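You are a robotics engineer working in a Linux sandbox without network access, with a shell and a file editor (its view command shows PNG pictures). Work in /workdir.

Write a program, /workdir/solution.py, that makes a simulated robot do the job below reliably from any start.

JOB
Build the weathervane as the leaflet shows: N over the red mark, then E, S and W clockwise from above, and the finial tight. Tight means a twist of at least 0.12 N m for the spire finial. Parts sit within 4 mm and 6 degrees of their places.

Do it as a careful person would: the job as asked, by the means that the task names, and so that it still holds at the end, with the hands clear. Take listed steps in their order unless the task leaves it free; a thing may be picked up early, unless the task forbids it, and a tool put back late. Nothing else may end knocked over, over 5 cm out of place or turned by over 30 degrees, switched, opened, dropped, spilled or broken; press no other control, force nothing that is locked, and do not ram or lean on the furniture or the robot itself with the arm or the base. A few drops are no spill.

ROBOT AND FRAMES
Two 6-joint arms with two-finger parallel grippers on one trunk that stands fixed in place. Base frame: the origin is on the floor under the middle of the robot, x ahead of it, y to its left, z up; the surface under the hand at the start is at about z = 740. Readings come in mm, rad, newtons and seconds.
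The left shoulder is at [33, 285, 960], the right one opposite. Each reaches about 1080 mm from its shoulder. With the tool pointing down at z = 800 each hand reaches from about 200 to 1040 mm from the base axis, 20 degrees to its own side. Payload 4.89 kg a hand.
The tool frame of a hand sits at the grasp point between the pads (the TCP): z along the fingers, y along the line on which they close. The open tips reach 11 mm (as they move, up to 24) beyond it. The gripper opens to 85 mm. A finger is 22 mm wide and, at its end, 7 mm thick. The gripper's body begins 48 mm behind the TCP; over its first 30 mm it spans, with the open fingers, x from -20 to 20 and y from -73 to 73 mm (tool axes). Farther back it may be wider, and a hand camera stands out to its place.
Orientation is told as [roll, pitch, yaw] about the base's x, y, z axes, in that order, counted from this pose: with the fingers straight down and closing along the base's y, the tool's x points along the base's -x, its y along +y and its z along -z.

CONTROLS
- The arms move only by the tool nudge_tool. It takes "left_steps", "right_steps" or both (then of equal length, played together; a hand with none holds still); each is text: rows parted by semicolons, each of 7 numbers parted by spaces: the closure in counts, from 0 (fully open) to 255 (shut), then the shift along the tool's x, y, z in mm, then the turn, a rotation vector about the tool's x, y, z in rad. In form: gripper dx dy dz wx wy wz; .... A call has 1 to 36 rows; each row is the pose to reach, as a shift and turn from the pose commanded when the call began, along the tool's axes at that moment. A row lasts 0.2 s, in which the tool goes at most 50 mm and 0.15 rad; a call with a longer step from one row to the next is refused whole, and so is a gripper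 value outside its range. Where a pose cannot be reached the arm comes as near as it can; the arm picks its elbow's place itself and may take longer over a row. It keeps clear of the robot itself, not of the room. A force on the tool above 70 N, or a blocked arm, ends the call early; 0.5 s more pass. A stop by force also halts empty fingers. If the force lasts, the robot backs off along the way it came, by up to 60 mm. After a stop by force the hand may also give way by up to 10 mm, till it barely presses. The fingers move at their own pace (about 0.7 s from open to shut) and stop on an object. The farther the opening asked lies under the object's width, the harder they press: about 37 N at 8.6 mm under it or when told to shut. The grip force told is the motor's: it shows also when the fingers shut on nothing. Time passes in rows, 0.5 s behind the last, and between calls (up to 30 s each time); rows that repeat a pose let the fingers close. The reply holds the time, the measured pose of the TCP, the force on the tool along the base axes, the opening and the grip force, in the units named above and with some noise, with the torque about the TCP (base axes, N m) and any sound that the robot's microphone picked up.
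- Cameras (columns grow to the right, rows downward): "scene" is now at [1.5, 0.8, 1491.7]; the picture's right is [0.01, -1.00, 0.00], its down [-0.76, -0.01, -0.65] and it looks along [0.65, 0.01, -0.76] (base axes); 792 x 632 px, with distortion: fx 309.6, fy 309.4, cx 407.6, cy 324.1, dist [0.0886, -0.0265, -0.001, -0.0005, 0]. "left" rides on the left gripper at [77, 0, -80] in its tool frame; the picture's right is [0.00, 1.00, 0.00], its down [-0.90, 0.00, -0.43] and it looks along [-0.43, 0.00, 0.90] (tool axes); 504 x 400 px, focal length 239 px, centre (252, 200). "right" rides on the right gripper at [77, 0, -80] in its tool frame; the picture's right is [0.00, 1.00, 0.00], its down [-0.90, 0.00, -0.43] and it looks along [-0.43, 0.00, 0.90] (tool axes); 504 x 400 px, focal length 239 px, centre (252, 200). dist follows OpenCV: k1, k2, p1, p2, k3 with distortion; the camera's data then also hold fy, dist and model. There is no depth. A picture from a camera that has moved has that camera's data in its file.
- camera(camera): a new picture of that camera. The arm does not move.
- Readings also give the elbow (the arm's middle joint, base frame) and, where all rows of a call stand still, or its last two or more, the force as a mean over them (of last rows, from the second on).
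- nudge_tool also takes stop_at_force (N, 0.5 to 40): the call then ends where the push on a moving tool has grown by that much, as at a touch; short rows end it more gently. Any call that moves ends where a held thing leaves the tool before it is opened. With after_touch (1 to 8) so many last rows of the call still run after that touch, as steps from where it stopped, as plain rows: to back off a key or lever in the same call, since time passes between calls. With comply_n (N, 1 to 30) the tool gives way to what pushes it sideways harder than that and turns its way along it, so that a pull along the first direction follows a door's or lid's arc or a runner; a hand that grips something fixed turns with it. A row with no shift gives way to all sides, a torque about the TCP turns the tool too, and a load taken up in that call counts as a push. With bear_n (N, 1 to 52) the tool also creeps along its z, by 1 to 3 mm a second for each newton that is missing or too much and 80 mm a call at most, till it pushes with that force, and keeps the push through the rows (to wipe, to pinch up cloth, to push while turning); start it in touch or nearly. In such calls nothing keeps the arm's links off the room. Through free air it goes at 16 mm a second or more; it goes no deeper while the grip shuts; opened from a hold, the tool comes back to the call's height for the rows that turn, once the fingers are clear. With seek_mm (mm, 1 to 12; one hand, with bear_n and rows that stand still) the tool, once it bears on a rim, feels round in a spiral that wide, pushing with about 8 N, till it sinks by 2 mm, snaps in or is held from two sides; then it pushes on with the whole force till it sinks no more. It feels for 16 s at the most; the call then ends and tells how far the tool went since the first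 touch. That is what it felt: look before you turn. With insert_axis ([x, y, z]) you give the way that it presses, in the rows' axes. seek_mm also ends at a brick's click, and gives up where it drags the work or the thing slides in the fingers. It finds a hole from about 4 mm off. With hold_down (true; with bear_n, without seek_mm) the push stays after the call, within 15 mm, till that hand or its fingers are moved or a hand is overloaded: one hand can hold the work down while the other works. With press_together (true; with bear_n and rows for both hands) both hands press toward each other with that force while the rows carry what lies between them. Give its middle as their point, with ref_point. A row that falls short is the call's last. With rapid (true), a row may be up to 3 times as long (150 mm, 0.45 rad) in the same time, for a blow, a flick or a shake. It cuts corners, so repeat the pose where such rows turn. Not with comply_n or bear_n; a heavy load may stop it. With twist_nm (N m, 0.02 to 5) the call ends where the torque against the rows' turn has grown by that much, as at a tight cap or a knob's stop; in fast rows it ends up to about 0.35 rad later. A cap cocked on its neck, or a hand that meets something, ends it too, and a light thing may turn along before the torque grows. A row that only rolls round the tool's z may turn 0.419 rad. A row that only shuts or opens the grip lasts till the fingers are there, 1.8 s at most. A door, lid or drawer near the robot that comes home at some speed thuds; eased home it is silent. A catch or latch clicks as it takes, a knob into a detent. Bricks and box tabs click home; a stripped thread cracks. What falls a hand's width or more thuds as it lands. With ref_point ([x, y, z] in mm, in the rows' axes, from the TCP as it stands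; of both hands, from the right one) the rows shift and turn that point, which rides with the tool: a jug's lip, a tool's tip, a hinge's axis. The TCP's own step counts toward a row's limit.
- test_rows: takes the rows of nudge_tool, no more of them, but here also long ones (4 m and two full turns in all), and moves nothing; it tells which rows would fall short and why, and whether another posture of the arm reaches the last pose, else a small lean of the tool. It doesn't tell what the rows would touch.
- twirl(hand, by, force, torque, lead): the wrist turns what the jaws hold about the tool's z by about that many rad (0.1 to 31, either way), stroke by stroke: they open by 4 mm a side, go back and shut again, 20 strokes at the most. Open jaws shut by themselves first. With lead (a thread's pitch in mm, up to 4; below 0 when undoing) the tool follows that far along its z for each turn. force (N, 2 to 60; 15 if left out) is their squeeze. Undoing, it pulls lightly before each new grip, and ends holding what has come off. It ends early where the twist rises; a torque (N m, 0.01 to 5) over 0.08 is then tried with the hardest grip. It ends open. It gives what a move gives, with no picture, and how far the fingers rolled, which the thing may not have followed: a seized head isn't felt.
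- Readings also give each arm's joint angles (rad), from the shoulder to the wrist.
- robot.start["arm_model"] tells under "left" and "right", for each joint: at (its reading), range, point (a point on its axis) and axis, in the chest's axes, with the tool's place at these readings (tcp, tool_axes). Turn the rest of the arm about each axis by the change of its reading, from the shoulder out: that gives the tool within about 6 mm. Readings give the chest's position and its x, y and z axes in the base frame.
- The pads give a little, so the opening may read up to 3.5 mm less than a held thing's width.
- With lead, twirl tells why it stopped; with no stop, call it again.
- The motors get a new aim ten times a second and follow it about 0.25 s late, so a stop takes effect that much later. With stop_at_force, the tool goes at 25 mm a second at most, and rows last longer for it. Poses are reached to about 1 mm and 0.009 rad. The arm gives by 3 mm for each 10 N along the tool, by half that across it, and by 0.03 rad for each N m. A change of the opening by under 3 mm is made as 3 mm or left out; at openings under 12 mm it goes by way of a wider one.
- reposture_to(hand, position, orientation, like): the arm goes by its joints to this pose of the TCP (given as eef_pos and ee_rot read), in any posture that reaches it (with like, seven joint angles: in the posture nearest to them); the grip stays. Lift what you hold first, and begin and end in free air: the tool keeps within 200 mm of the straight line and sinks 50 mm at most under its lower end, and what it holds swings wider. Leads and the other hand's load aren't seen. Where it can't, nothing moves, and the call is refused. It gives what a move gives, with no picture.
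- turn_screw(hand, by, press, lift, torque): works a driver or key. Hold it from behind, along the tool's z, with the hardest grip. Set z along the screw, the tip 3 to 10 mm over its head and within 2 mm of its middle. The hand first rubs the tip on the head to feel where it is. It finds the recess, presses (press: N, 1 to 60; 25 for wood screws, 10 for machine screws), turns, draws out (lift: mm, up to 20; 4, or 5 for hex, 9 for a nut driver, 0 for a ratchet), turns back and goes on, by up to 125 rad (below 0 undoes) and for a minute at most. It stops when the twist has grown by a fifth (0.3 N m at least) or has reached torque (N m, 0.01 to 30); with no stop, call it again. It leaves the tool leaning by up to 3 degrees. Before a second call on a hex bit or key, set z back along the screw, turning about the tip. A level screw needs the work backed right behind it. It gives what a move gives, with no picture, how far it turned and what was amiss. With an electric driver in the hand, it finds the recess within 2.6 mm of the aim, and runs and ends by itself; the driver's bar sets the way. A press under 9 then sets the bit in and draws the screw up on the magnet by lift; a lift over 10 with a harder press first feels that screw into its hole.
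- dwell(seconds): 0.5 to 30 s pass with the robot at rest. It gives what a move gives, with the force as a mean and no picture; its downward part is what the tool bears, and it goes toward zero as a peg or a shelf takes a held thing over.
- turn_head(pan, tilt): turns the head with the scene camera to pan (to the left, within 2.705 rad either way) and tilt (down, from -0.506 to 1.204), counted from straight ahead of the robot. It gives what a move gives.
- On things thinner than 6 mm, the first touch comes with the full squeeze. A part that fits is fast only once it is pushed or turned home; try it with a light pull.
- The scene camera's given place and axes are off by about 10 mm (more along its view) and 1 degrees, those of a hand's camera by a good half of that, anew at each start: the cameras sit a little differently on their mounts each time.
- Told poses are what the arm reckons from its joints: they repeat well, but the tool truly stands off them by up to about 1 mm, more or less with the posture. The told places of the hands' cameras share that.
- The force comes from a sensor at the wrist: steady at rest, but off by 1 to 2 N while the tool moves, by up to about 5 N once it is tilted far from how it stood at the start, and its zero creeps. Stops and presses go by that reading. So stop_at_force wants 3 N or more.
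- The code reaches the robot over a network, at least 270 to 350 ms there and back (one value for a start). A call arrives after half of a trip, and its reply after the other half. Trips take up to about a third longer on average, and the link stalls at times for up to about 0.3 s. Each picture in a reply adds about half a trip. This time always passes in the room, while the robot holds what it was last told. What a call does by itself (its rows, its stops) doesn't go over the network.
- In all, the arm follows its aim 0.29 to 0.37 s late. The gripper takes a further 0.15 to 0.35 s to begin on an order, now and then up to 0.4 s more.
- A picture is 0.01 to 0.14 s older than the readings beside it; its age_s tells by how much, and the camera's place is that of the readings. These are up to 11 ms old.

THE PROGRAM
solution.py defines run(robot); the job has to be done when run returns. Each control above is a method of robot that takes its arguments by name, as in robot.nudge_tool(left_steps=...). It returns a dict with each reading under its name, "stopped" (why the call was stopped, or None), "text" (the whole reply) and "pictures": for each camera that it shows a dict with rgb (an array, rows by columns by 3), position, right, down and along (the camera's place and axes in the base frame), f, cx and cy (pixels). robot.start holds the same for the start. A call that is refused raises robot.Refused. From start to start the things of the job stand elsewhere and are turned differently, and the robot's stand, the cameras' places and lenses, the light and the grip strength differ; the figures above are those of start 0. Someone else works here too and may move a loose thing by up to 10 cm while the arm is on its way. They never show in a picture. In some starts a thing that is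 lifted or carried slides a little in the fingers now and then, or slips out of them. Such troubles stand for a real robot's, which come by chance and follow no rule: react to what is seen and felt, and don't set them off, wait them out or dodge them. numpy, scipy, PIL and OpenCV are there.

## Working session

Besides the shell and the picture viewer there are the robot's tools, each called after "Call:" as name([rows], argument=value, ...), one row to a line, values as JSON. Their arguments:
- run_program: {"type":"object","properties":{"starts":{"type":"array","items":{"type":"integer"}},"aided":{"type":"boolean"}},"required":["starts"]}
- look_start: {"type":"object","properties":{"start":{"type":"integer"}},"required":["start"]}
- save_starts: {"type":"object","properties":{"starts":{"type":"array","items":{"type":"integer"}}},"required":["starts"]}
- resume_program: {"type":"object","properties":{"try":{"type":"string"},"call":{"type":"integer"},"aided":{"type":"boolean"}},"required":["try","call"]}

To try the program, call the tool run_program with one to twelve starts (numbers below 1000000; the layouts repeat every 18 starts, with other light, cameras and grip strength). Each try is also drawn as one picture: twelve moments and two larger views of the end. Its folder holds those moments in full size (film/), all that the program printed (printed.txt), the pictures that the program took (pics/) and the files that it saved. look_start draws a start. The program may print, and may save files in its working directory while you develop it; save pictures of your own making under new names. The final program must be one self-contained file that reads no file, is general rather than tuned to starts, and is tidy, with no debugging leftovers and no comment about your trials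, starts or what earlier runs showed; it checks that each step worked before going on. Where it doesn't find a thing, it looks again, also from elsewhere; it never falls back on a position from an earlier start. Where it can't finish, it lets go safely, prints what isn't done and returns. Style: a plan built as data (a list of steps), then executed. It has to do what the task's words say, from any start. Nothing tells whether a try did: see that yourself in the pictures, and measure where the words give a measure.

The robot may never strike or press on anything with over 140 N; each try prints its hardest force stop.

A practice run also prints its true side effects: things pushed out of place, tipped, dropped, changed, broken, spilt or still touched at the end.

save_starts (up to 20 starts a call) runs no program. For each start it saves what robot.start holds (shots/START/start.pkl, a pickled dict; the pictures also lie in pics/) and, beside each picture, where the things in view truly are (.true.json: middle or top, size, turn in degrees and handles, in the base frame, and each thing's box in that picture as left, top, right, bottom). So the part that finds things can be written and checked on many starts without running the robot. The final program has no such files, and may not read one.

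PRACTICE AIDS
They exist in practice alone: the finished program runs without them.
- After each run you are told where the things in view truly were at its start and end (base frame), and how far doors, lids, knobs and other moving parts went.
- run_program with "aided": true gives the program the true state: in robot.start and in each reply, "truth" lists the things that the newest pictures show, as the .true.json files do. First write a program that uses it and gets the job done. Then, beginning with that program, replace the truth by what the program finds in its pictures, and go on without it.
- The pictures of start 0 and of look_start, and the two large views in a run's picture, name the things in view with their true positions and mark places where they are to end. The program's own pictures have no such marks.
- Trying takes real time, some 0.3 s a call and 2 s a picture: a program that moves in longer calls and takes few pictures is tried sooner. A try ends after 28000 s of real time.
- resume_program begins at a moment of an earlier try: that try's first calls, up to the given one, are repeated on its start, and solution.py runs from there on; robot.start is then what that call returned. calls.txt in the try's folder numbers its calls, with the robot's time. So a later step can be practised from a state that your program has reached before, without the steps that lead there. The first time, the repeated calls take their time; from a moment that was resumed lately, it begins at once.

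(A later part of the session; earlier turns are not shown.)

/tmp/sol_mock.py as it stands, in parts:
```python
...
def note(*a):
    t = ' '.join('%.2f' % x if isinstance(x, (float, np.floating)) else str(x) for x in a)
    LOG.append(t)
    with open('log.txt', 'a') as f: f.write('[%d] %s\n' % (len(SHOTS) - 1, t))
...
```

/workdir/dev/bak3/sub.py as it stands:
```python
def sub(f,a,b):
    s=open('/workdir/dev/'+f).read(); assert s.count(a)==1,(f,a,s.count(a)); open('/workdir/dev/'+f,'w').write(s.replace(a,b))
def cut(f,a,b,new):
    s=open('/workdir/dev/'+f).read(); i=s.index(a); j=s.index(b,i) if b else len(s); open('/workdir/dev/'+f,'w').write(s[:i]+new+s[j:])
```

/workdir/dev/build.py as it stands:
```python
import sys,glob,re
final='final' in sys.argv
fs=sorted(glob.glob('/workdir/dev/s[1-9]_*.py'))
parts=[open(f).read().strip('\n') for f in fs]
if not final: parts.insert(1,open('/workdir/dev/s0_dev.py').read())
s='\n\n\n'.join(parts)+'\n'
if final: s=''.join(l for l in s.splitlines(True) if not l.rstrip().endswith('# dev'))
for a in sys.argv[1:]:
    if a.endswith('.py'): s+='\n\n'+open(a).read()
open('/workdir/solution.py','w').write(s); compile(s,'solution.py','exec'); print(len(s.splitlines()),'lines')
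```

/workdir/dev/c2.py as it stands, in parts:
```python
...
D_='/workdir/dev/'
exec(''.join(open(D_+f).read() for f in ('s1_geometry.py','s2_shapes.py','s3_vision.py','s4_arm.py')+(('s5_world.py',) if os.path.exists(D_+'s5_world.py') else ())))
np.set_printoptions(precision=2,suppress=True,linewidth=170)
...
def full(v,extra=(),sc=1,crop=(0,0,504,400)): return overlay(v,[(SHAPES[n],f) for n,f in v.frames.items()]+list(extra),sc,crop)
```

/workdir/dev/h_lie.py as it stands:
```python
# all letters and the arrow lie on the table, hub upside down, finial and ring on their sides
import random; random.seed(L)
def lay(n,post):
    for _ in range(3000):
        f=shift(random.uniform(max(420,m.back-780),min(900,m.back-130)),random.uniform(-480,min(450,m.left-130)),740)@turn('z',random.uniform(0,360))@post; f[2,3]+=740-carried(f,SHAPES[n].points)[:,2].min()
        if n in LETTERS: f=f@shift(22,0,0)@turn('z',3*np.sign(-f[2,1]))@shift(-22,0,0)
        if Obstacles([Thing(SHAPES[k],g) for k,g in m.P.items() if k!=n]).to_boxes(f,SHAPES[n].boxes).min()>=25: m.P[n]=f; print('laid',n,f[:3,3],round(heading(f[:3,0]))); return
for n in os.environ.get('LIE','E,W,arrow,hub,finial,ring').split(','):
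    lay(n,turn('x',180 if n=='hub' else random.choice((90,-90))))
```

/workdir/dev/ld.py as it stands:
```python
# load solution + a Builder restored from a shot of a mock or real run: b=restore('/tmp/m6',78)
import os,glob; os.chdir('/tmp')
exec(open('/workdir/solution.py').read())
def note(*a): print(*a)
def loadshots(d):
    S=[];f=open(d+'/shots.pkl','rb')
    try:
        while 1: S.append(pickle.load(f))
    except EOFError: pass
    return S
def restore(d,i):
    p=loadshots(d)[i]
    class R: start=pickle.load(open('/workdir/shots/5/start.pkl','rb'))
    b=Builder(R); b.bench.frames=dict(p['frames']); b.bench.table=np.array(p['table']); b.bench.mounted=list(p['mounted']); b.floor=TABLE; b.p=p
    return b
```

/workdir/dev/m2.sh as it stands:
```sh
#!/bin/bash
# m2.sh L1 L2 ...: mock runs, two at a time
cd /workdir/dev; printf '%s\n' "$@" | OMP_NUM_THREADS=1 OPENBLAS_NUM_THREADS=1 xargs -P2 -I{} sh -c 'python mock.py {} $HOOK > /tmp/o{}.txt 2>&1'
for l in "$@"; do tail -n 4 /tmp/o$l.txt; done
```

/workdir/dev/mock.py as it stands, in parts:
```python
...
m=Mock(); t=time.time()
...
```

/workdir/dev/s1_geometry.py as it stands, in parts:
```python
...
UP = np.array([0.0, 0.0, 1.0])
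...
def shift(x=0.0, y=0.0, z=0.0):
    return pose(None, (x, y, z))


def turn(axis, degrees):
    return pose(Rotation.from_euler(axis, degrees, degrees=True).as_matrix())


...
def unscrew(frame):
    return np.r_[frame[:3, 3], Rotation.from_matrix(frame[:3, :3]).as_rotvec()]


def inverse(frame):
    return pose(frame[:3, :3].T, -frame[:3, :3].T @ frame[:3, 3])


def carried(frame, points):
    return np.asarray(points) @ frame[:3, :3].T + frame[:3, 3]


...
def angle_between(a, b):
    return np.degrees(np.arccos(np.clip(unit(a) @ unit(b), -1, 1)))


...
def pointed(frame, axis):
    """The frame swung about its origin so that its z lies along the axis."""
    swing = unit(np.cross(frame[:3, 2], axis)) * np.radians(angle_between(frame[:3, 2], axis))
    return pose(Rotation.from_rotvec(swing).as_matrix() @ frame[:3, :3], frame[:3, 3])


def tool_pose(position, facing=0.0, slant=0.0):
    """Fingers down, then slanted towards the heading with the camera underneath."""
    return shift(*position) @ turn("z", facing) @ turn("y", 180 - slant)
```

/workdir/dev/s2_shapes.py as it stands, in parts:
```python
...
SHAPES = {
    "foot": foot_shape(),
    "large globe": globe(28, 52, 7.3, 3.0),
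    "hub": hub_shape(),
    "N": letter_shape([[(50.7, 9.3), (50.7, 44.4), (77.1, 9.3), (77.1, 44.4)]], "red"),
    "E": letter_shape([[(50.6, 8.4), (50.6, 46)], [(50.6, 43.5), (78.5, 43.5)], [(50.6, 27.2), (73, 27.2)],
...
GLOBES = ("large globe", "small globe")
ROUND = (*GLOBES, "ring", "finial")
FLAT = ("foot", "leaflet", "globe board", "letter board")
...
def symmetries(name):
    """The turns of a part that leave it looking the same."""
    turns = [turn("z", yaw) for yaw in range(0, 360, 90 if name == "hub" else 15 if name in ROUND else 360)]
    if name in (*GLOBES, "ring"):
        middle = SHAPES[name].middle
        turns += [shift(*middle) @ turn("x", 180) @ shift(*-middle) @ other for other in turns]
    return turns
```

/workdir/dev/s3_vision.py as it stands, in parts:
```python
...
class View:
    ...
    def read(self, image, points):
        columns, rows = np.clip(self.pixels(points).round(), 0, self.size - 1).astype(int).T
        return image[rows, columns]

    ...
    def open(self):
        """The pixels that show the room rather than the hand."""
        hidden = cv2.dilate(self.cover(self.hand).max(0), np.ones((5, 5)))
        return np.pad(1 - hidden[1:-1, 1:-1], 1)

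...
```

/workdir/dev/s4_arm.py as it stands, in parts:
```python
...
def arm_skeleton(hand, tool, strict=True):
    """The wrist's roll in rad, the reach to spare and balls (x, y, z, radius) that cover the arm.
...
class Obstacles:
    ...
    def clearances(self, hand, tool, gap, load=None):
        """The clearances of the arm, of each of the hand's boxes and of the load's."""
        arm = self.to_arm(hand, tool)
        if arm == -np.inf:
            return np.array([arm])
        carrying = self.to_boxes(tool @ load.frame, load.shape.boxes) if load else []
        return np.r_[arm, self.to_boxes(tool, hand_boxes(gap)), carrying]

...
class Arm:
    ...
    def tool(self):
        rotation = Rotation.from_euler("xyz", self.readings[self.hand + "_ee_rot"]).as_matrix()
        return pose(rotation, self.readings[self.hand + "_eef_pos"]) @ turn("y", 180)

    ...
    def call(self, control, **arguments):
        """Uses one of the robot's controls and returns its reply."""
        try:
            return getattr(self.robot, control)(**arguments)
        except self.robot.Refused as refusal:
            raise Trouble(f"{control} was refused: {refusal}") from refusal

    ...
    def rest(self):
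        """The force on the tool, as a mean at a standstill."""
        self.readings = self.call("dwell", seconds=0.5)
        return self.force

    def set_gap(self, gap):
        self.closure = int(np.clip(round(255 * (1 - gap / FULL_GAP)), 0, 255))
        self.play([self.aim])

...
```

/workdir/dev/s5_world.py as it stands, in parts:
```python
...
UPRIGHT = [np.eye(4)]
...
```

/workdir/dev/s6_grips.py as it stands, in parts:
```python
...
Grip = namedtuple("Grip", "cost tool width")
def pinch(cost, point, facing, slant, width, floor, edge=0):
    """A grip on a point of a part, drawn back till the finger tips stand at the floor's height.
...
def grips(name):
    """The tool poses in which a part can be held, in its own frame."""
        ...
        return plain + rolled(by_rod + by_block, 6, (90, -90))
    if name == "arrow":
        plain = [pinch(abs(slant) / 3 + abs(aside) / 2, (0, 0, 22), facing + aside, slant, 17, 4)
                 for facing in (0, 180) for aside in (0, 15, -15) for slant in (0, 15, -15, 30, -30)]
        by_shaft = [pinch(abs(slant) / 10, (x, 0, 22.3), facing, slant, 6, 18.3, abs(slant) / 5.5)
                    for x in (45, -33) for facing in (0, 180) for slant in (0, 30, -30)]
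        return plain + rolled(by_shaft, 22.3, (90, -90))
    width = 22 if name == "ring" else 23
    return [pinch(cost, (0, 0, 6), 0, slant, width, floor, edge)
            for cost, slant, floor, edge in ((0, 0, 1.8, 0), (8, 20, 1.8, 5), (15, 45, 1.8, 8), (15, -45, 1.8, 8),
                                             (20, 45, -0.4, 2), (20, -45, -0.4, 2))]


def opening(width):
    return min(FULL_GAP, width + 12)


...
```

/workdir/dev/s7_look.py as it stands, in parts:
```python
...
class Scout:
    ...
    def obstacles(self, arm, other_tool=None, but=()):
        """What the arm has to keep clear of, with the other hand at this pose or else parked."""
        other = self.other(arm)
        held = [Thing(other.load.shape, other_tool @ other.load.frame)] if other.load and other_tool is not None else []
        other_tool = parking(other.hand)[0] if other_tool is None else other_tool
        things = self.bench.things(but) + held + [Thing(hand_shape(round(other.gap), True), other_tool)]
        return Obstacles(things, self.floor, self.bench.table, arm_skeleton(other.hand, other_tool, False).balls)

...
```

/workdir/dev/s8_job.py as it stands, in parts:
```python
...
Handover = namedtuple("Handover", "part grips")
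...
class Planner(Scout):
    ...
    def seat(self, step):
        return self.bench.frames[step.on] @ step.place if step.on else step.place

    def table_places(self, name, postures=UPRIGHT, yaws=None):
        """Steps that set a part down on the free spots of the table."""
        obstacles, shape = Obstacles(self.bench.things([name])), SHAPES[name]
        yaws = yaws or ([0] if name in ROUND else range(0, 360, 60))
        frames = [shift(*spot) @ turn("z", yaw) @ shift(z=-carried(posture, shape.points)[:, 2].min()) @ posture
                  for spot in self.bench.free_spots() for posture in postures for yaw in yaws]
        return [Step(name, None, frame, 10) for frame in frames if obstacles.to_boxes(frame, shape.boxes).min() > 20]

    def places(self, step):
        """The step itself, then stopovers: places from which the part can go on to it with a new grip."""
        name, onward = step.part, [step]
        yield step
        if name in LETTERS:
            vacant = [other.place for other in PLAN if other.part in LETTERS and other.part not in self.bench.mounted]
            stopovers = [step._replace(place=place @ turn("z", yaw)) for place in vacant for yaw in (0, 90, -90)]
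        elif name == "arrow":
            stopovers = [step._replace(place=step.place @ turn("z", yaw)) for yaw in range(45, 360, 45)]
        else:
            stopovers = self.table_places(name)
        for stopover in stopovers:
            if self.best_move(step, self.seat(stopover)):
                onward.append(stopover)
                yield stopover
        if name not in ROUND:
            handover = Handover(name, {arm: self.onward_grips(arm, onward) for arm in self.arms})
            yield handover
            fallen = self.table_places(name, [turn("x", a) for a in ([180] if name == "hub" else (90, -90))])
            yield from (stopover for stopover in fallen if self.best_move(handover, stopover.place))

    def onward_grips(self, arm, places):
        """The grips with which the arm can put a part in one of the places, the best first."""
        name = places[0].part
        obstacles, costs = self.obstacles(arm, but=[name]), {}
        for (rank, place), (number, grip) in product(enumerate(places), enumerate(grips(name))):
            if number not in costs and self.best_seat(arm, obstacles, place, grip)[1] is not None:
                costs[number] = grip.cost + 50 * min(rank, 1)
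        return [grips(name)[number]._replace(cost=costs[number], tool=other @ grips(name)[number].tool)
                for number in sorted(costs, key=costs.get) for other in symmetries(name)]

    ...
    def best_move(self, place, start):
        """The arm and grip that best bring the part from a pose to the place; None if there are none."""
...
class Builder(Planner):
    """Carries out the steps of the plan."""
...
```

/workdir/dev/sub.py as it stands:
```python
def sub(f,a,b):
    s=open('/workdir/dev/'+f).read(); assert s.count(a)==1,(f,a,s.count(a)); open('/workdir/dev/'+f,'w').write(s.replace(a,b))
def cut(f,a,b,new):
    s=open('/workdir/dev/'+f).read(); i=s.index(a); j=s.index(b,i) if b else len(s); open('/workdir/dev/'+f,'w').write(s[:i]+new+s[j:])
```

```bash
cd /workdir/dev && cat why.py; grep laid /tmp/o5.txt; cat > t1.py <<'E'
exec(open('/workdir/dev/ld.py').read())
b=restore('/tmp/m5',97); name='ring'; f=b.bench.frames[name]; print(f)
for n,g in b.bench.frames.items(): print(n,g[:3,3])
for arm in b.arms:
    ob=b.obstacles(arm,but=[name])
    for k,g in enumerate(grips(name)):
        best=None
        for o in symmetries(name):
            t=f@o@g.tool
            c=np.min([ob.clearances(arm.hand,t@shift(z=-z),opening(g.width)) if arm_skeleton(arm.hand,t@shift(z=-z)) else np.full(17,-99.) for z in (0,55)],0)
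            if best is None or c.min()>best[0].min(): best=(c,t)
        print(arm.hand,k,best[0].round(0).astype(int),best[1][:3,2])
E
python t1.py
```

```text
exec(open('/workdir/dev/ld.py').read())
def why(d,i,st,hands=('left','right'),n=99):
  b=restore(d,i); name=st.part
  print({n:(f[:3,3].round(),round(heading(f[:3,0])),round(angle_between(f[:3,2],UP))) for n,f in b.bench.frames.items() if n in (name,'foot','leaflet','globe board')}, b.bench.table)
  for arm in b.arms:
    if arm.hand not in hands: continue
    ob=b.obstacles(arm,parking(b.other(arm).hand)[0],[name])
    for k,g in enumerate(grips(name)[:n]):
        def cl(ts):
            cs=[ob.clearances(arm.hand,t,opening(g.width)) for t in ts]; c=min(cs,key=lambda c:c.min()); return (c.min(),'%.0f@%d'%(c.min(),c.argmin()))
        pick=max(cl([T,T@shift(z=-55),shift(z=45)@T]) for T in [b.bench.frames[name]@o@g.tool for o in symmetries(name)])
        put=max(cl([shift(z=2.5)@S,shift(z=hover_height(st))@S]) for S in [b.seat(st)@o@g.tool for o in symmetries(name)])
        print(name,arm.hand,k,'pick',pick[1],'put',put[1])
if __name__=='__main__':
  why('/tmp/m3',77,PLAN[8],('left',),12); why('/tmp/m7',61,PLAN[6])
laid E [776.1 227.7 747.2] -21
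laid W [706.1 149.8 747.2] 24
laid arrow [ 638.7 -104.6  748.5] 20
laid hub [875.9  81.1 766. ] -76
laid finial [ 717.8 -329.3  751.4] -172
laid ring [ 750.6 -197.2  751. ] 99
[[  -0.1    0.1   -1.   750.7]
 [   0.5   -0.9   -0.2 -197.3]
 [  -0.9   -0.5    0.   751.2]
 [   0.     0.     0.     1. ]]
foot [469.  27. 740.]
leaflet [ 902.7 -260.9  740.4]
globe board [595. 300. 740.]
letter board [ 550. -310.  740.]
arrow [623.4 -62.8 747.1]
ring [ 750.7 -197.3  751.2]
large globe [469.  27. 790.]
hub [469.  27. 842.]
N [500.1  34.3 862. ]
E [476.1  -4.2 861.9]
S [437.8  19.7 862. ]
W [461.8  58.2 862. ]
small globe [469.  27. 868.]
finial [ 720.6 -326.2  745.4]
left 0 [-99 -99 -99 -99 -99 -99 -99 -99 -99 -99 -99 -99 -99 -99 -99 -99 -99] [ 1.   0.2 -0. ]
left 1 [-59   1   0   0 -13  25  25 -10  -8  -6  -8 -11   1   5   8  13   1] [ 0.9  0.2 -0.3]
left 2 [-24  25  25  25  16  25  25 -10  -6   8   9  11   1   7  23  25  25] [ 0.7  0.3 -0.7]
left 3 [-24  25  25  25  25   0  15   1   7  23  25  25 -10  -6   8   9  11] [ 0.7  0.3 -0.7]
left 4 [-21  25  25  25  22  25  25  -4   0  14  15  17   7  13  25  25  25] [ 0.7  0.3 -0.7]
left 5 [-21  25  25  25  25   0  20   7  13  25  25  25  -4   0  14  15  17] [ 0.7  0.3 -0.7]
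right 0 [-99 -99 -99 -99 -99 -99 -99 -99 -99 -99 -99 -99 -99 -99 -99 -99 -99] [ 1.   0.2 -0. ]
right 1 [-84  -2  -6  -6 -15  25  25   6  10  13  18   9 -14 -14 -14 -18 -25] [ 1.  -0.  -0.3]
right 2 [ -3  23  24  23   7  25  25   7  12  25  25  25 -14 -13  -1  -4  -5] [ 0.8 -0.2 -0.6]
right 3 [15 25 25 25 25  0  8 -4  2 18 23 25 -4  2 18 22 25] [ 0.7  0.1 -0.7]
right 4 [-5 25 25 25 13 25 25 12 17 25 25 25 -8 -7  5  2  0] [ 0.8 -0.2 -0.6]
right 5 [21 25 25 25 25  0 14  3  8 25 25 25  2  8 24 25 25] [ 0.7  0.1 -0.7]
```

```bash
cd /workdir/dev && python - <<'E'
exec(open('sub.py').read())
cut('s6_grips.py','''    return [pinch(cost, (0, 0, 6), 0, slant, width, floor, edge)''','def opening','''    plain = [pinch(cost, (0, 0, 6), 0, slant, width, floor, edge)
             for cost, slant, floor, edge in ((0, 0, 1.8, 0), (8, 20, 1.8, 5), (15, 45, 1.8, 8), (15, -45, 1.8, 8),
                                              (20, 45, -0.4, 2), (20, -45, -0.4, 2))]
    return plain + [Grip(30, tool_pose((0, 0, 8), 0, slant) @ shift(z=-17), width) for slant in (65, -65, 90, -90)]


''')
cut('s8_job.py','''        else:
            stopovers = self.table_places(name)
''','    def onward_grips','''        else:
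            stopovers = self.table_places(name, yaws=[0] if name in ROUND else range(0, 360, 60))
        if name in SELF_RIGHTING:
            stopovers += self.table_places(name, [turn("y", 25)])
        for stopover in stopovers:
            if self.best_move(step, self.seat(stopover)):
                onward.append(stopover)
                yield stopover
        if name not in ROUND:
            onward = [Handover(name, {arm: self.onward_grips(arm, onward) for arm in self.arms})]
            yield onward[0]
        if name not in GLOBES:
            fallen = self.table_places(name, [turn("x", a) for a in ([180] if name == "hub" else (90, -90))])
            yield from (lying for lying in fallen if any(self.best_move(place, lying.place) for place in onward[:2]))

''')
sub('s8_job.py','''postures=UPRIGHT, yaws=None):''','''postures=UPRIGHT, yaws=range(0, 360, 60)):''')
sub('s8_job.py','''        yaws = yaws or ([0] if name in ROUND else range(0, 360, 60))
''','')
sub('s2_shapes.py','''ROUND = (*GLOBES, "ring", "finial")''','''SELF_RIGHTING = ("ring", "finial")
ROUND = (*GLOBES, *SELF_RIGHTING)''')
sub('h_lie.py',"""    lay(n,turn('x',180 if n=='hub' else random.choice((90,-90))))""","""    lay(n,turn('x',180 if n=='hub' else 109 if n=='finial' else random.choice((90,-90))))
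def settle_(s,h):
    for n in SELF_RIGHTING:
        f=s.P[n]
        if all(v[0]!=n for v in s.held.values()) and f[2,3]<770 and 2<min(angle_between(f[:3,2],UP),180-angle_between(f[:3,2],UP))<35:
            f=pointed(f,UP*np.sign(f[2,2])); f[2,3]+=740-carried(f,SHAPES[n].points)[:,2].min(); s.P[n]=f
m.hook=settle_""")
E
python build.py && (LIE=finial,ring HOOK=/workdir/dev/h_lie.py ./m2.sh 5 6 11 2; grep -E "move|put|HAND|TROUBLE|MOCK|MISS" /tmp/m{5,6,11,2}/log.txt | awk -F'[][]' '$2>62' | cut -c1-110)
```

```text
1897 lines
Still running in the background as job /tmp/bash_jobs.1000/a18a1085cc18 (pid 5048).
```

```bash
cat /tmp/bash_jobs.1000/a18a1085cc18/stdout
```

```text
1897 lines
laid ring [823.4 210.6 751. ] 90
Fitting the finial: there is no grip for the finial
The weathervane is built and its finial is tight.
5 calls 289 rows 2009 pics 113 270s off [0.1, 0.0, 0.4, 0.3, 0.3, 0.4, 0.0, 0.9, 0.1, 0.1]
laid finial [ 545.6 -479.6  755. ] -121
laid ring [883.4 174.  751. ] 115
The weathervane is built and its finial is tight.
6 calls 291 rows 2052 pics 115 196s off [0.1, 0.1, 0.4, 0.2, 0.2, 0.3, 0.0, 0.1, 0.2, 0.0]
laid finial [508.6 -22.4 755. ] -133
laid ring [ 465.2 -208.8  751. ] 33
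The weathervane is built and its finial is tight.
11 calls 277 rows 1916 pics 110 151s off [0.0, 0.1, 0.3, 0.0, 0.2, 0.2, 0.1, 0.1, 0.1, 0.1]
Fitting the finial: there is no grip for the finial
Fitting the finial: there is no grip for the finial
The weathervane is built and its finial is tight.
2 calls 321 rows 2248 pics 139 521s off [0.0, 0.0, 0.2, 0.2, 0.1, 0.2, 0.0, 0.1, 0.2, 0.0]
/tmp/m5/log.txt:[63] put direct [0. 0.]
/tmp/m5/log.txt:[68] move ring left 79.78 9 slant 90
/tmp/m5/log.txt:[70] put STOPOVER [700.  -40.  744.6] -120 25 [0. 0.]
/tmp/m5/log.txt:[73] move ring left 36.87 1 slant 20
/tmp/m5/log.txt:[75] put direct [0. 0.]
/tmp/m5/log.txt:[80] move arrow left 20.84 0 slant 0
/tmp/m5/log.txt:[82] put direct [0. 0.]
/tmp/m5/log.txt:[87] TROUBLE there is no grip for the finial
/tmp/m5/log.txt:[95] move finial left 93.27 9 slant 90
/tmp/m5/log.txt:[97] put STOPOVER [740.   60.  744.8] -120 25 [0. 0.]
/tmp/m5/log.txt:[100] move finial left 37.86 1 slant 20
/tmp/m5/log.txt:[102] put STOPOVER [740.  60. 740.] 0 0 [0. 0.]
/tmp/m5/log.txt:[105] move finial left 32.97 0 slant 0
/tmp/m5/log.txt:[107] put direct [0. 0.]
/tmp/m6/log.txt:[64] move W right 43.63 2 slant 8
/tmp/m6/log.txt:[66] put direct [0. 0.]
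/tmp/m6/log.txt:[71] move small globe left 29.53 2 slant 30
/tmp/m6/log.txt:[73] put direct [0. 0.]
/tmp/m6/log.txt:[78] move ring left 81.04 9 slant 90
/tmp/m6/log.txt:[80] put STOPOVER [440.   20.  744.6] 60 25 [0. 0.]
/tmp/m6/log.txt:[83] move ring right 37.61 1 slant 20
/tmp/m6/log.txt:[85] put direct [0. 0.]
/tmp/m6/log.txt:[90] move arrow left 26.32 17 slant 15
/tmp/m6/log.txt:[92] put direct [0. 0.]
/tmp/m6/log.txt:[97] move finial right 91.79 9 slant 90
/tmp/m6/log.txt:[99] put STOPOVER [440.   20.  744.8] 120 25 [0. 0.]
/tmp/m6/log.txt:[102] move finial left 44.65 1 slant 20
/tmp/m6/log.txt:[104] put STOPOVER [440.  20. 740.] 0 0 [0. 0.]
/tmp/m6/log.txt:[107] move finial left 41.98 0 slant 0
/tmp/m6/log.txt:[109] put direct [0. 0.]
/tmp/m11/log.txt:[64] move W right 28.43 1 slant 12
/tmp/m11/log.txt:[66] put direct [0. 0.]
/tmp/m11/log.txt:[71] move small globe left 25.61 2 slant 30
/tmp/m11/log.txt:[73] put direct [0. 0.]
/tmp/m11/log.txt:[78] move ring left 85.80 9 slant 90
/tmp/m11/log.txt:[80] put STOPOVER [520.  360.  744.6] 60 25 [0. 0.]
/tmp/m11/log.txt:[83] move ring left 39.45 1 slant 20
/tmp/m11/log.txt:[85] put direct [0. 0.]
/tmp/m11/log.txt:[90] move arrow left 21.10 15 slant 0
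/tmp/m11/log.txt:[92] put direct [0. 0.]
/tmp/m11/log.txt:[97] move finial left 88.57 9 slant 90
/tmp/m11/log.txt:[99] put STOPOVER [520.  360.  744.8] 180 25 [0. 0.]
/tmp/m11/log.txt:[102] move finial left 33.66 0 slant 0
/tmp/m11/log.txt:[104] put direct [0. 0.]
/tmp/m2/log.txt:[64] move W right 28.86 1 slant 12
/tmp/m2/log.txt:[66] put direct [0. 0.]
/tmp/m2/log.txt:[71] move small globe left 31.32 2 slant 30
/tmp/m2/log.txt:[73] put direct [0. 0.]
/tmp/m2/log.txt:[78] move ring left 75.49 9 slant 90
/tmp/m2/log.txt:[80] put STOPOVER [460.    0.  744.6] 60 25 [0. 0.]
/tmp/m2/log.txt:[83] move ring right 37.47 1 slant 20
/tmp/m2/log.txt:[85] put direct [0. 0.]
/tmp/m2/log.txt:[90] move arrow left 20.65 15 slant 0
/tmp/m2/log.txt:[92] put direct [0. 0.]
/tmp/m2/log.txt:[97] TROUBLE there is no grip for the finial
/tmp/m2/log.txt:[105] TROUBLE there is no grip for the finial
/tmp/m2/log.txt:[113] TROUBLE there is no grip for the finial
/tmp/m2/log.txt:[121] move finial right 102.65 9 slant 90
/tmp/m2/log.txt:[123] put STOPOVER [460.    0.  744.8] 120 25 [0. 0.]
/tmp/m2/log.txt:[126] move finial left 43.57 1 slant 20
/tmp/m2/log.txt:[128] put STOPOVER [460.   0. 740.] 0 0 [0. 0.]
/tmp/m2/log.txt:[131] move finial left 33.66 0 slant 0
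/tmp/m2/log.txt:[133] put direct [0. 0.]
```

```bash
cd /workdir/dev && python - <<'E'
exec(open('sub.py').read())
sub('s6_grips.py','''tool_pose((0, 0, 8), 0, slant) @ shift(z=-17)''','''tool_pose((0, 0, 7), 0, slant) @ shift(z=-18)''')
E
cat > x_torque.py <<'E'
_tighten=Builder.tighten
def tighten(self,arm,step):
    _tighten(self,arm,step)
    if not self.tight: return
    def tz():
        arm.rest(); return float(np.array(arm.readings[arm.hand+'_ft_torque'])@arm.tool[:3,2])
    t0=tz(); arm.set_gap(0); note('probe gap',arm.gap,'torque0',t0,'shut',tz()-t0); base=arm.aim; T0=arm.tool
    for k in range(1,26):
        rows='255 0 0 0 0 0 0.006'
        arm.readings=arm.call('nudge_tool',**{arm.hand+'_steps':rows+';'+rows+';'+rows}); t=float(np.array(arm.readings[arm.hand+'_ft_torque'])@arm.tool[:3,2])-t0
        note('probe',k,'roll deg',np.degrees(unscrew(inverse(T0)@arm.tool)[5]),'torque x100',100*t)
        if abs(t)>0.33: break
    arm.aim=arm.tool
Builder.tighten=tighten
E
python build.py x_torque.py
```

```text
1913 lines
```

Call:
run_program(starts=[24,7], aided=true)

```text
start 24: the program ran to its end; ended at 1192 s after 451 calls; force stops 0; side effects: none; picture: runs/020_start24/film.png
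truly, at the start (base frame, mm): weathervane foot middle [829.0, -1.0, 850.0], turned -110.0 degrees; large globe middle [890.0, 278.0, 767.0], turned -123.0 degrees; compass hub middle [577.0, 34.0, 753.0], turned -128.0 degrees; small globe middle [749.0, 167.0, 776.0], turned -175.0 degrees; nylon bearing ring middle [722.0, 231.0, 774.0], turned -93.0 degrees; wind arrow middle [808.0, 237.0, 793.0], turned -93.0 degrees; north arm middle [735.0, -301.0, 789.0], turned -80.0 degrees; east arm middle [566.0, -202.0, 789.0], turned -80.0 degrees; south arm middle [588.0, -326.0, 789.0], turned -80.0 degrees; west arm middle [715.0, -179.0, 789.0], turned -80.0 degrees; spire finial middle [487.0, 82.0, 762.0], turned 12.0 degrees; globe board middle [712.0, 224.0, 766.0], turned -93.0 degrees; letter board middle [650.0, -247.0, 758.0], turned -80.0 degrees; weathervane leaflet middle [947.0, -422.0, 873.0], turned -90.0 degrees
truly, at the end (base frame, mm): weathervane foot middle [829.0, -1.0, 850.0], turned -110.0 degrees; large globe middle [829.0, -2.0, 816.0], turned -110.0 degrees; compass hub middle [829.0, -1.0, 855.0], turned -111.0 degrees; small globe middle [829.0, -1.0, 886.0], turned 98.0 degrees; nylon bearing ring middle [829.0, -1.0, 910.0], turned -119.0 degrees; wind arrow middle [831.0, 4.0, 937.0], turned -110.0 degrees; north arm middle [805.0, -66.0, 876.0], turned -111.0 degrees; east arm middle [765.0, 23.0, 876.0], turned 159.0 degrees; south arm middle [854.0, 63.0, 876.0], turned 69.0 degrees; west arm middle [895.0, -26.0, 876.0], turned -21.0 degrees; spire finial middle [829.0, -1.0, 972.0], turned -19.0 degrees
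Fitting the S: the part left the fingers
Fitting the S: the S is not where it was
Fitting the S: the S is not where it was
The weathervane is built and its finial is tight.

start 7: the program ran to its end; ended at 1680 s after 648 calls; force stops 0; side effects: none; picture: runs/020_start7/film.png
truly, at the start (base frame, mm): weathervane foot middle [846.0, -99.0, 850.0], turned 173.0 degrees; large globe middle [640.0, -103.0, 766.0], turned 54.0 degrees; compass hub middle [732.0, 89.0, 753.0], turned 129.0 degrees; small globe middle [956.0, 74.0, 758.0], turned 87.0 degrees; nylon bearing ring middle [887.0, 193.0, 774.0], turned -73.0 degrees; wind arrow middle [965.0, 228.0, 793.0], turned -73.0 degrees; north arm middle [764.0, -499.0, 789.0], turned -118.0 degrees; east arm middle [690.0, -318.0, 789.0], turned -118.0 degrees; south arm middle [631.0, -429.0, 789.0], turned -118.0 degrees; west arm middle [822.0, -390.0, 789.0], turned -118.0 degrees; spire finial middle [638.0, 130.0, 762.0], turned 101.0 degrees; letter board middle [729.0, -405.0, 758.0], turned -118.0 degrees; globe board middle [879.0, 183.0, 766.0], turned -73.0 degrees
truly, at the end (base frame, mm): weathervane foot middle [846.0, -99.0, 850.0], turned 173.0 degrees; large globe middle [846.0, -98.0, 816.0], turned 28.0 degrees; compass hub middle [846.0, -99.0, 855.0], turned 84.0 degrees; small globe middle [847.0, -98.0, 886.0], turned 109.0 degrees; nylon bearing ring middle [846.0, -99.0, 910.0], turned -95.0 degrees; wind arrow middle [851.0, -99.0, 937.0], turned 172.0 degrees; north arm middle [777.0, -92.0, 876.0], turned 174.0 degrees; east arm middle [853.0, -30.0, 876.0], turned 84.0 degrees; west arm middle [839.0, -169.0, 876.0], turned -96.0 degrees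; spire finial middle [846.0, -99.0, 972.0], turned 82.0 degrees
Fitting the large globe: the large globe is not where it was
Fitting the large globe: the part left the fingers
Fitting the S: the part left the fingers
Fitting the S: the right hand has no way to its grip
Fitting the S: the right hand has no way to its grip
Fitting the S: the right hand has no way to its grip
Fitting the S: the right hand has no way to its grip
Fitting the S: the right hand has no way to its grip
Fitting the S: the part left the fingers
Fitting the arrow: the part left the fingers
The weathervane is built and its finial is tight.
```

```bash
cd /workdir && grep -vE "check|  other|letter \[|before|final|\] hub hub" runs/020_start24/log.txt | cut -c1-150
```

```text
[5] find ['foot'] [0.4] ['foot d[-7.1 -7.9 -0.2] tilt 0/0 yaw -0.0']
[5] find ['leaflet'] [0.5] ['leaflet d[-1.3  8.9 -0.5] tilt 0/0 yaw -0.4']
[5] table [ 272. -696. 1122.  588.]
[11] calibrate right 6 0.93 [-5.6 -3.4 10.2 -0.5 -0.4 -0.4] foot d[-0.3 -0.2 -0.2] tilt 0/0 yaw 0.2
[17] calibrate left 6 0.89 [ 1.5  4.2  0.1 -0.3  0.6 -0.2] foot d[-0.1 -1.3 -0.3] tilt 0/0 yaw 0.2
[17] find ['leaflet'] [0.5] ['leaflet d[ 1.4 -0.4 -0.3] tilt 0/0 yaw -0.1']
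[17] find ['globe board'] [0.8] ['globe board d[-0.8 -0.4 -7. ] tilt 0/0 yaw 0.0']
[17] find ['letter board'] [0.8] ['letter board d[-0.9 -0.8 -0. ] tilt 0/0 yaw -0.5']
[17] find ['arrow'] [0.6] ['arrow d[-0.6 -0.7 -0.9] tilt 2/2 yaw 0.1']
[17] find ['N', 'E', 'S', 'W'] [0.6 0.7 0.7 0.6] ['E d[-0.3 -0.4  1.5] tilt 2/2 yaw 0.0', 'S d[-1.1 -0.   1.7] tilt 2/2 yaw -0.1', 'W d[-1.  -0.2  0.8
[17] find ['hub'] [0.8] ['hub d[-0.6 -0.1  1.7] tilt 0/0 yaw -0.5']
[17] find ['large globe'] [0.8] ['large globe d[ 0.6  0.3 -0.9] tilt 53/52 yaw 0.0']
[17] find ['small globe'] [0.8] ['small globe d[-0.6 -0.4  0.7] tilt 1/0 yaw 0.0']
[17] find ['finial'] [0.9] ['finial d[-0.7 -0.   1.5] tilt 1/0 yaw 0.0']
[17] find ['ring'] [0.7] ['ring d[-0.4 -1.2  0.6] tilt 2/0 yaw 0.0']
[19] update 2 0.84 [2.6 1.7] large globe d[ 0.  -1.2  0.6] tilt 53/52 yaw 0.0
[19] bore 0.43 0.62
[20] bore 0.43 0.62
[21] bore 0.43 0.62
[22] bore 0.43 0.62
[23] bore 0.88 0.61
[24] bore 1.67 0.99
[24] update 7 0.87 [1.  2.5] large globe d[-0.  -1.2  0.3] tilt 52/52 yaw 0.0
[24] move large globe left 8.89 4 slant 44
[25] gap 55.70 [ 0.1 -0.1 -0.4  0.3 -0.   0.1] [ 0.1 -0.8  0.4]
[26] load 0.78 [ 0.1 -0.2 -0.3  0.   0.1 -0. ]
[26] put direct [0. 0.]
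[27] load 0.78 [-0.  -0.   0.   0.  -0.1 -0. ]
[27] update 1 0.65 [0.7 0.1] foot d[-0.4 -1.9 -0.3] tilt 0/0 yaw 0.3
[27] lower False [0.1 0.9 5.2] [-0.2  0.5  0.6]
[29] update 2 0.63 [0.6 1.5] large globe d[-0.4 -0.9  0.2] tilt 1/0 yaw 0.0
[31] update 2 0.81 [0.7 1.5] hub d[-0.6 -0.4  1. ] tilt 1/0 yaw -0.5
[31] move hub left 20.41 8 slant 35
[32] gap 77.30 [-0.1 -0.   0.2 -0.2 -0.  -0.1] [ 1.1 -0.6  1.2]
[33] load 0.57 [ 0.  -0.1 -0.9 -0.  -0.3  0. ]
[33] put direct [0. 0.]
[34] load 0.66 [-0.  -0.  -0.1 -0.  -0.2  0. ]
[34] update 1 0.61 [0.8 0. ] foot d[-0.3 -1.1 -0.3] tilt 0/0 yaw 0.3
[34] lower False [-4.3  0.6  7.9] [-0.6  0.3  0.8]
[36] update 2 0.70 [0.7 1.4] hub d[-0.1 -1.   0.4] tilt 1/0 yaw 0.5
[38] update 2 0.82 [0.7 1.2] N d[-0.1  0.4  1. ] tilt 1/2 yaw -0.4
[38] move N right 30.67 1 slant 12
[39] gap 12.00 [-0.   0.3 -0.2 -0.  -0.   0. ] [ 0.   0.1 -0.3]
[40] load 0.71 [-0.   0.5 -0.2  0.1 -1.5 -0.2]
[40] put direct [0. 0.]
[41] load 0.79 [-0.1  0.1  0.1  0.  -0.1  0.1]
[41] update 1 0.79 [0.5 0. ] foot d[-0.3 -0.5 -0.2] tilt 0/0 yaw 0.3
[41] lower False [-0.8  0.   7.4] [ 0.2 -0.2  1.5]
[43] update 2 0.89 [1.3 2.2] N d[-0.4  0.4  0.6] tilt 2/3 yaw 0.2
[45] update 2 0.84 [1.4 0.8] E d[ 0.  -0.1  0.7] tilt 2/2 yaw -0.6
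[45] move E right 33.44 1 slant 12
[46] gap 12.00 [ 0.2 -0.5 -0.1  0.1 -0.  -0. ] [ 0.   0.3 -0.1]
[47] load 0.73 [-0.8 -0.4  0.  -0.1 -0.1  0.3]
[47] put direct [0. 0.]
[48] load 0.89 [-0.3 -0.   0.3 -0.  -0.3 -0. ]
[48] update 1 0.82 [0.3 0. ] foot d[-0.4 -0.3 -0.2] tilt 0/0 yaw 0.3
[48] lower False [-1.5  0.6  5.7] [-0.5  0.5  0.5]
[50] update 2 0.88 [1.4 2.6] E d[-0.   0.2  0.7] tilt 3/3 yaw 0.4
[52] update 2 0.75 [1.8 0.9] S d[-0.2 -1.   0.6] tilt 2/2 yaw -0.1
[52] move S left 42.04 0 slant 0
[53] gap 12.00 [ 0.3 -0.1  0.1 -0.1  0.2 -0.1] [0.3 0.4 2.6]
[54] load 0.67 [ 0.  -0.2  0.3 -0.1 -0.2  0. ]
[54] put direct [0. 0.]
[54] left LOST 0.00 [ 628.8 -126.4  950.1] stopped in row 10 (left hand): the held thing left the tool; the commanded pose is now the measured one
[54] TROUBLE the part left the fingers
[60] find ['S'] [0.7] ['S d[-413.2  337.3  -46. ] tilt 97/58 yaw -110.7']
[62] update 2 0.01 [1.1 2.2] S d[-413.5  336.7  -46.7] tilt 98/58 yaw -104.4
[64] update 2 0.01 [1.1 2.1] S d[-413.6  336.8  -45.6] tilt 96/58 yaw -112.6
[64] TROUBLE the S is not where it was
[72] update 2 0.01 [0.9 1.4] S d[-413.3  336.5  -46.6] tilt 97/58 yaw -107.6
[74] update 2 0.01 [1.2 4.6] S d[-414.4  338.   -44.1] tilt 96/58 yaw -116.8
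[74] TROUBLE the S is not where it was
[80] find ['S'] [0.6] ['S d[-0.8 -0.3  1.1] tilt 60/58 yaw 0.2']
[82] update 2 0.69 [1.1 2.7] S d[-0.5 -0.3  0.3] tilt 58/58 yaw 0.7
[82] move S right 48.85 14 slant 90
[83] gap 6.00 [-0.2  0.3 -0.5 -0.2  0.1 -0.1] [ 0.9  1.1 -0.7]
[84] load 0.72 [-0.   0.4 -0.3  0.1 -1.9 -0.2]
[85] load 0.82 [-0.2  0.   0.7  0.1 -0.9 -0.2]
[85] HANDOVER [463.4   0.6 841.4] S d[ 0.5  0.2 -0.4] tilt 45/47 yaw -1.4
[85] gap 12.00 [-0.2 -0.5 -0.4  0.  -0.   0.1] [ 0.9 -1.5  0.6]
[86] load 0.58 [-0.2 -0.3  0.4 -0.  -0.1  0.1]
[86] put direct [0. 0.]
[87] load 0.67 [ 0.3 -0.1  0.5 -0.   1.3  0. ]
[87] update 1 0.80 [1. 0.] foot d[ 0.1 -1.2 -0.2] tilt 0/0 yaw 0.3
[87] lower False [-3.7 -2.4  7.1] [-0.2 -0.2  1.6]
[89] update 2 0.81 [1.4 2.3] S d[ 0.2 -1.3  0.2] tilt 2/2 yaw -0.6
[91] update 2 0.84 [0.9 0.6] W d[-0.5  0.4  0.4] tilt 2/2 yaw -0.4
[91] move W right 36.75 0 slant 0
[92] gap 12.00 [ 0.1  0.1  0.3  0.1 -0.   0.1] [-0.6  1.   0.1]
[93] load 0.71 [-0.4  0.1 -0.1  0.  -0.2  0.1]
[93] put direct [0. 0.]
[94] load 0.85 [-0.2  0.2  0.2  0.1 -0.2  0. ]
[94] update 1 0.71 [0.8 0. ] foot d[-0.4 -0.5 -0.2] tilt 0/0 yaw 0.2
[94] lower False [-0.4 -0.5  7.3] [-0.3 -0.1  1.8]
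[96] update 2 0.89 [1.2 1.9] W d[-0.2  0.1 -0.1] tilt 2/2 yaw -0.1
[98] update 2 0.80 [1.5 3.4] small globe d[-0.2 -0.5  0.2] tilt 3/0 yaw 0.0
[98] bore 1.14 0.98
[98] update 2 0.80 [0.3 1.4] small globe d[-0.2 -0.5  0.2] tilt 3/0 yaw 0.0
[98] move small globe left 29.94 2 slant 30
[99] gap 38.40 [-0.3  0.3  0.2  0.2 -0.  -0. ] [-0.1  0.3  0.5]
[100] load 0.79 [-0.5 -0.1  0.3  0.   1.3 -0. ]
[100] put direct [0. 0.]
[101] load 0.78 [-0.1 -0.  -0.  -0.   0.4  0. ]
[101] update 1 0.37 [0.7 0. ] foot d[-0.2 -1.1 -0.2] tilt 0/0 yaw 0.2
[101] lower False [-0.1 -3.2  6.3] [ 0.4 -0.4  0.2]
[103] update 2 0.78 [0.4 1.1] small globe d[-0.1 -0.8  0.2] tilt 1/0 yaw 0.0
[105] update 2 0.67 [0.9 2.1] ring d[-0.  -1.1 -0. ] tilt 1/0 yaw 0.0
[105] move ring left 22.36 1 slant 20
[106] gap 21.60 [ 0.1 -0.2 -0.3 -0.2 -0.1  0.1] [ 0.1 -0.1  0.4]
[107] load 0.60 [-0.6 -0.1  0.2  0.   1.3 -0. ]
[107] put direct [0. 0.]
[108] load 0.36 [-0.2 -0.1  0.   0.   0.6 -0. ]
[108] update 1 0.76 [0.3 0. ] foot d[ 0.1 -1.2 -0.2] tilt 0/0 yaw 0.2
[108] lower False [-0.5  0.2  5.1] [-0.3  0.2  0.5]
[110] update 2 0.81 [0.7 0.7] ring d[-0.3 -0.9  0.4] tilt 1/0 yaw 0.0
[112] update 2 0.63 [0.8 0.5] arrow d[-0.3 -1.5 -1. ] tilt 2/2 yaw 0.1
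[112] move arrow left 27.89 17 slant 15
[113] gap 17.20 [-0.2  0.2 -0.   0.1 -0.2  0.1] [ 0.9 -0.5  1. ]
[114] load 0.74 [ 1.4 -0.1 -0.7 -0.   2.1 -0.1]
[114] put direct [0. 0.]
[115] load 0.73 [ 0.7  0.1 -0.4  0.   0.8 -0. ]
[115] update 1 0.75 [0.3 0. ] foot d[ 0.  -0.9 -0.2] tilt 0/0 yaw 0.2
[115] lower False [-3.3 -3.7  5.1] [-0.5 -1.2  0.9]
[117] update 2 0.55 [1.  0.8] arrow d[-0.1 -1.8 -1.1] tilt 1/2 yaw 0.6
[119] update 2 0.89 [1.  1.2] finial d[-0.3 -0.3  0.6] tilt 1/0 yaw 0.0
[119] move finial left 45.10 0 slant 0
[120] gap 22.80 [ 0.4 -0.3  0.   0.2 -0.1  0.2] [ 0.5 -0.5  0.9]
[121] load 0.90 [-0.1 -0.4 -0.8 -0.1  0.4 -0. ]
[121] put direct [0. 0.]
[122] load 0.92 [ 0.2 -0.1 -0.3 -0.  -0.2  0. ]
[122] update 1 0.84 [0.5 0. ] foot d[-0.3 -0.6 -0.3] tilt 0/0 yaw 0.2
[122] left stop row 8: the force  [-0.4 -0.3 -9.6] [0.5 0.1 1. ]
[122] lower True [-0.2  0.8  0.8] [ 0.1 -0.4  7.1]
[122] twirl 12 None 12.01 [828.6  -1.5 980.5] [0.9 0.  0.3] 34.50
[122] twirl 12 None 12.01 [829.5  -1.8 979.8] [ 0.7 -0.6  0.5] 34.50
[122] twirl 12 None 12.01 [828.7  -1.9 978.8] [ 1.1 -0.4  0.6] 34.50
[122] twirl 12 the twist at the wrist rose to the torque asked for 1.55 [828.7  -1.7 979. ] [ 0.8 -0.1  0.5] 34.00
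[122] twirl 12 the twist at the wrist rose to the torque asked for 0.24 [828.7  -1.9 979.1] [ 0.7 -0.1  0.3] 35.20
[122] probe gap 22.80 torque0 -0.00 shut 0.03
[122] probe 1 roll deg 0.17 torque x100 -13.96
[122] probe 2 roll deg 0.29 torque x100 -9.00
[122] probe 3 roll deg 0.52 torque x100 -13.97
[122] probe 4 roll deg 0.80 torque x100 -16.96
[122] probe 5 roll deg 1.49 torque x100 -18.01
[122] probe 6 roll deg 1.55 torque x100 -10.03
[122] probe 7 roll deg 2.01 torque x100 -14.98
[122] probe 8 roll deg 2.18 torque x100 -16.02
[122] probe 9 roll deg 2.41 torque x100 -17.02
[122] probe 10 roll deg 3.10 torque x100 -18.04
[122] probe 11 roll deg 3.33 torque x100 -20.94
[122] probe 12 roll deg 3.62 torque x100 -20.05
[122] probe 13 roll deg 3.90 torque x100 -22.03
[122] probe 14 roll deg 4.59 torque x100 -20.09
[122] probe 15 roll deg 4.59 torque x100 -19.04
[122] probe 16 roll deg 4.87 torque x100 -20.04
[122] probe 17 roll deg 5.28 torque x100 -17.14
[122] probe 18 roll deg 5.56 torque x100 -20.06
[122] probe 19 roll deg 6.31 torque x100 -18.08
[122] probe 20 roll deg 6.48 torque x100 -20.10
[122] probe 21 roll deg 6.71 torque x100 -16.09
[122] probe 22 roll deg 6.88 torque x100 -18.06
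[122] probe 23 roll deg 7.57 torque x100 -16.10
[122] probe 24 roll deg 7.68 torque x100 -14.00
[122] probe 25 roll deg 7.91 torque x100 -19.00
[124] update 2 0.93 [0.9 0.5] finial d[-0.5 -1.2  1. ] tilt 0/0 yaw 0.0
[126] update 2 0.83 [0.2 0. ] foot d[-0.2 -0.8 -0.3] tilt 0/0 yaw 0.1
[126] update 2 0.89 [1.  1.6] N d[-0.5 -1.   0.1] tilt 1/2 yaw -0.2
[126] update 2 0.90 [1.1 2. ] E d[-0.4 -0.6  0. ] tilt 2/2 yaw 0.0
[126] update 2 0.82 [1.3 1.4] S d[-0.3 -0.1  0.6] tilt 1/2 yaw 0.5
[126] update 2 0.75 [1.  1.6] W d[ 0.5 -1.5 -0.7] tilt 1/2 yaw 0.1
```

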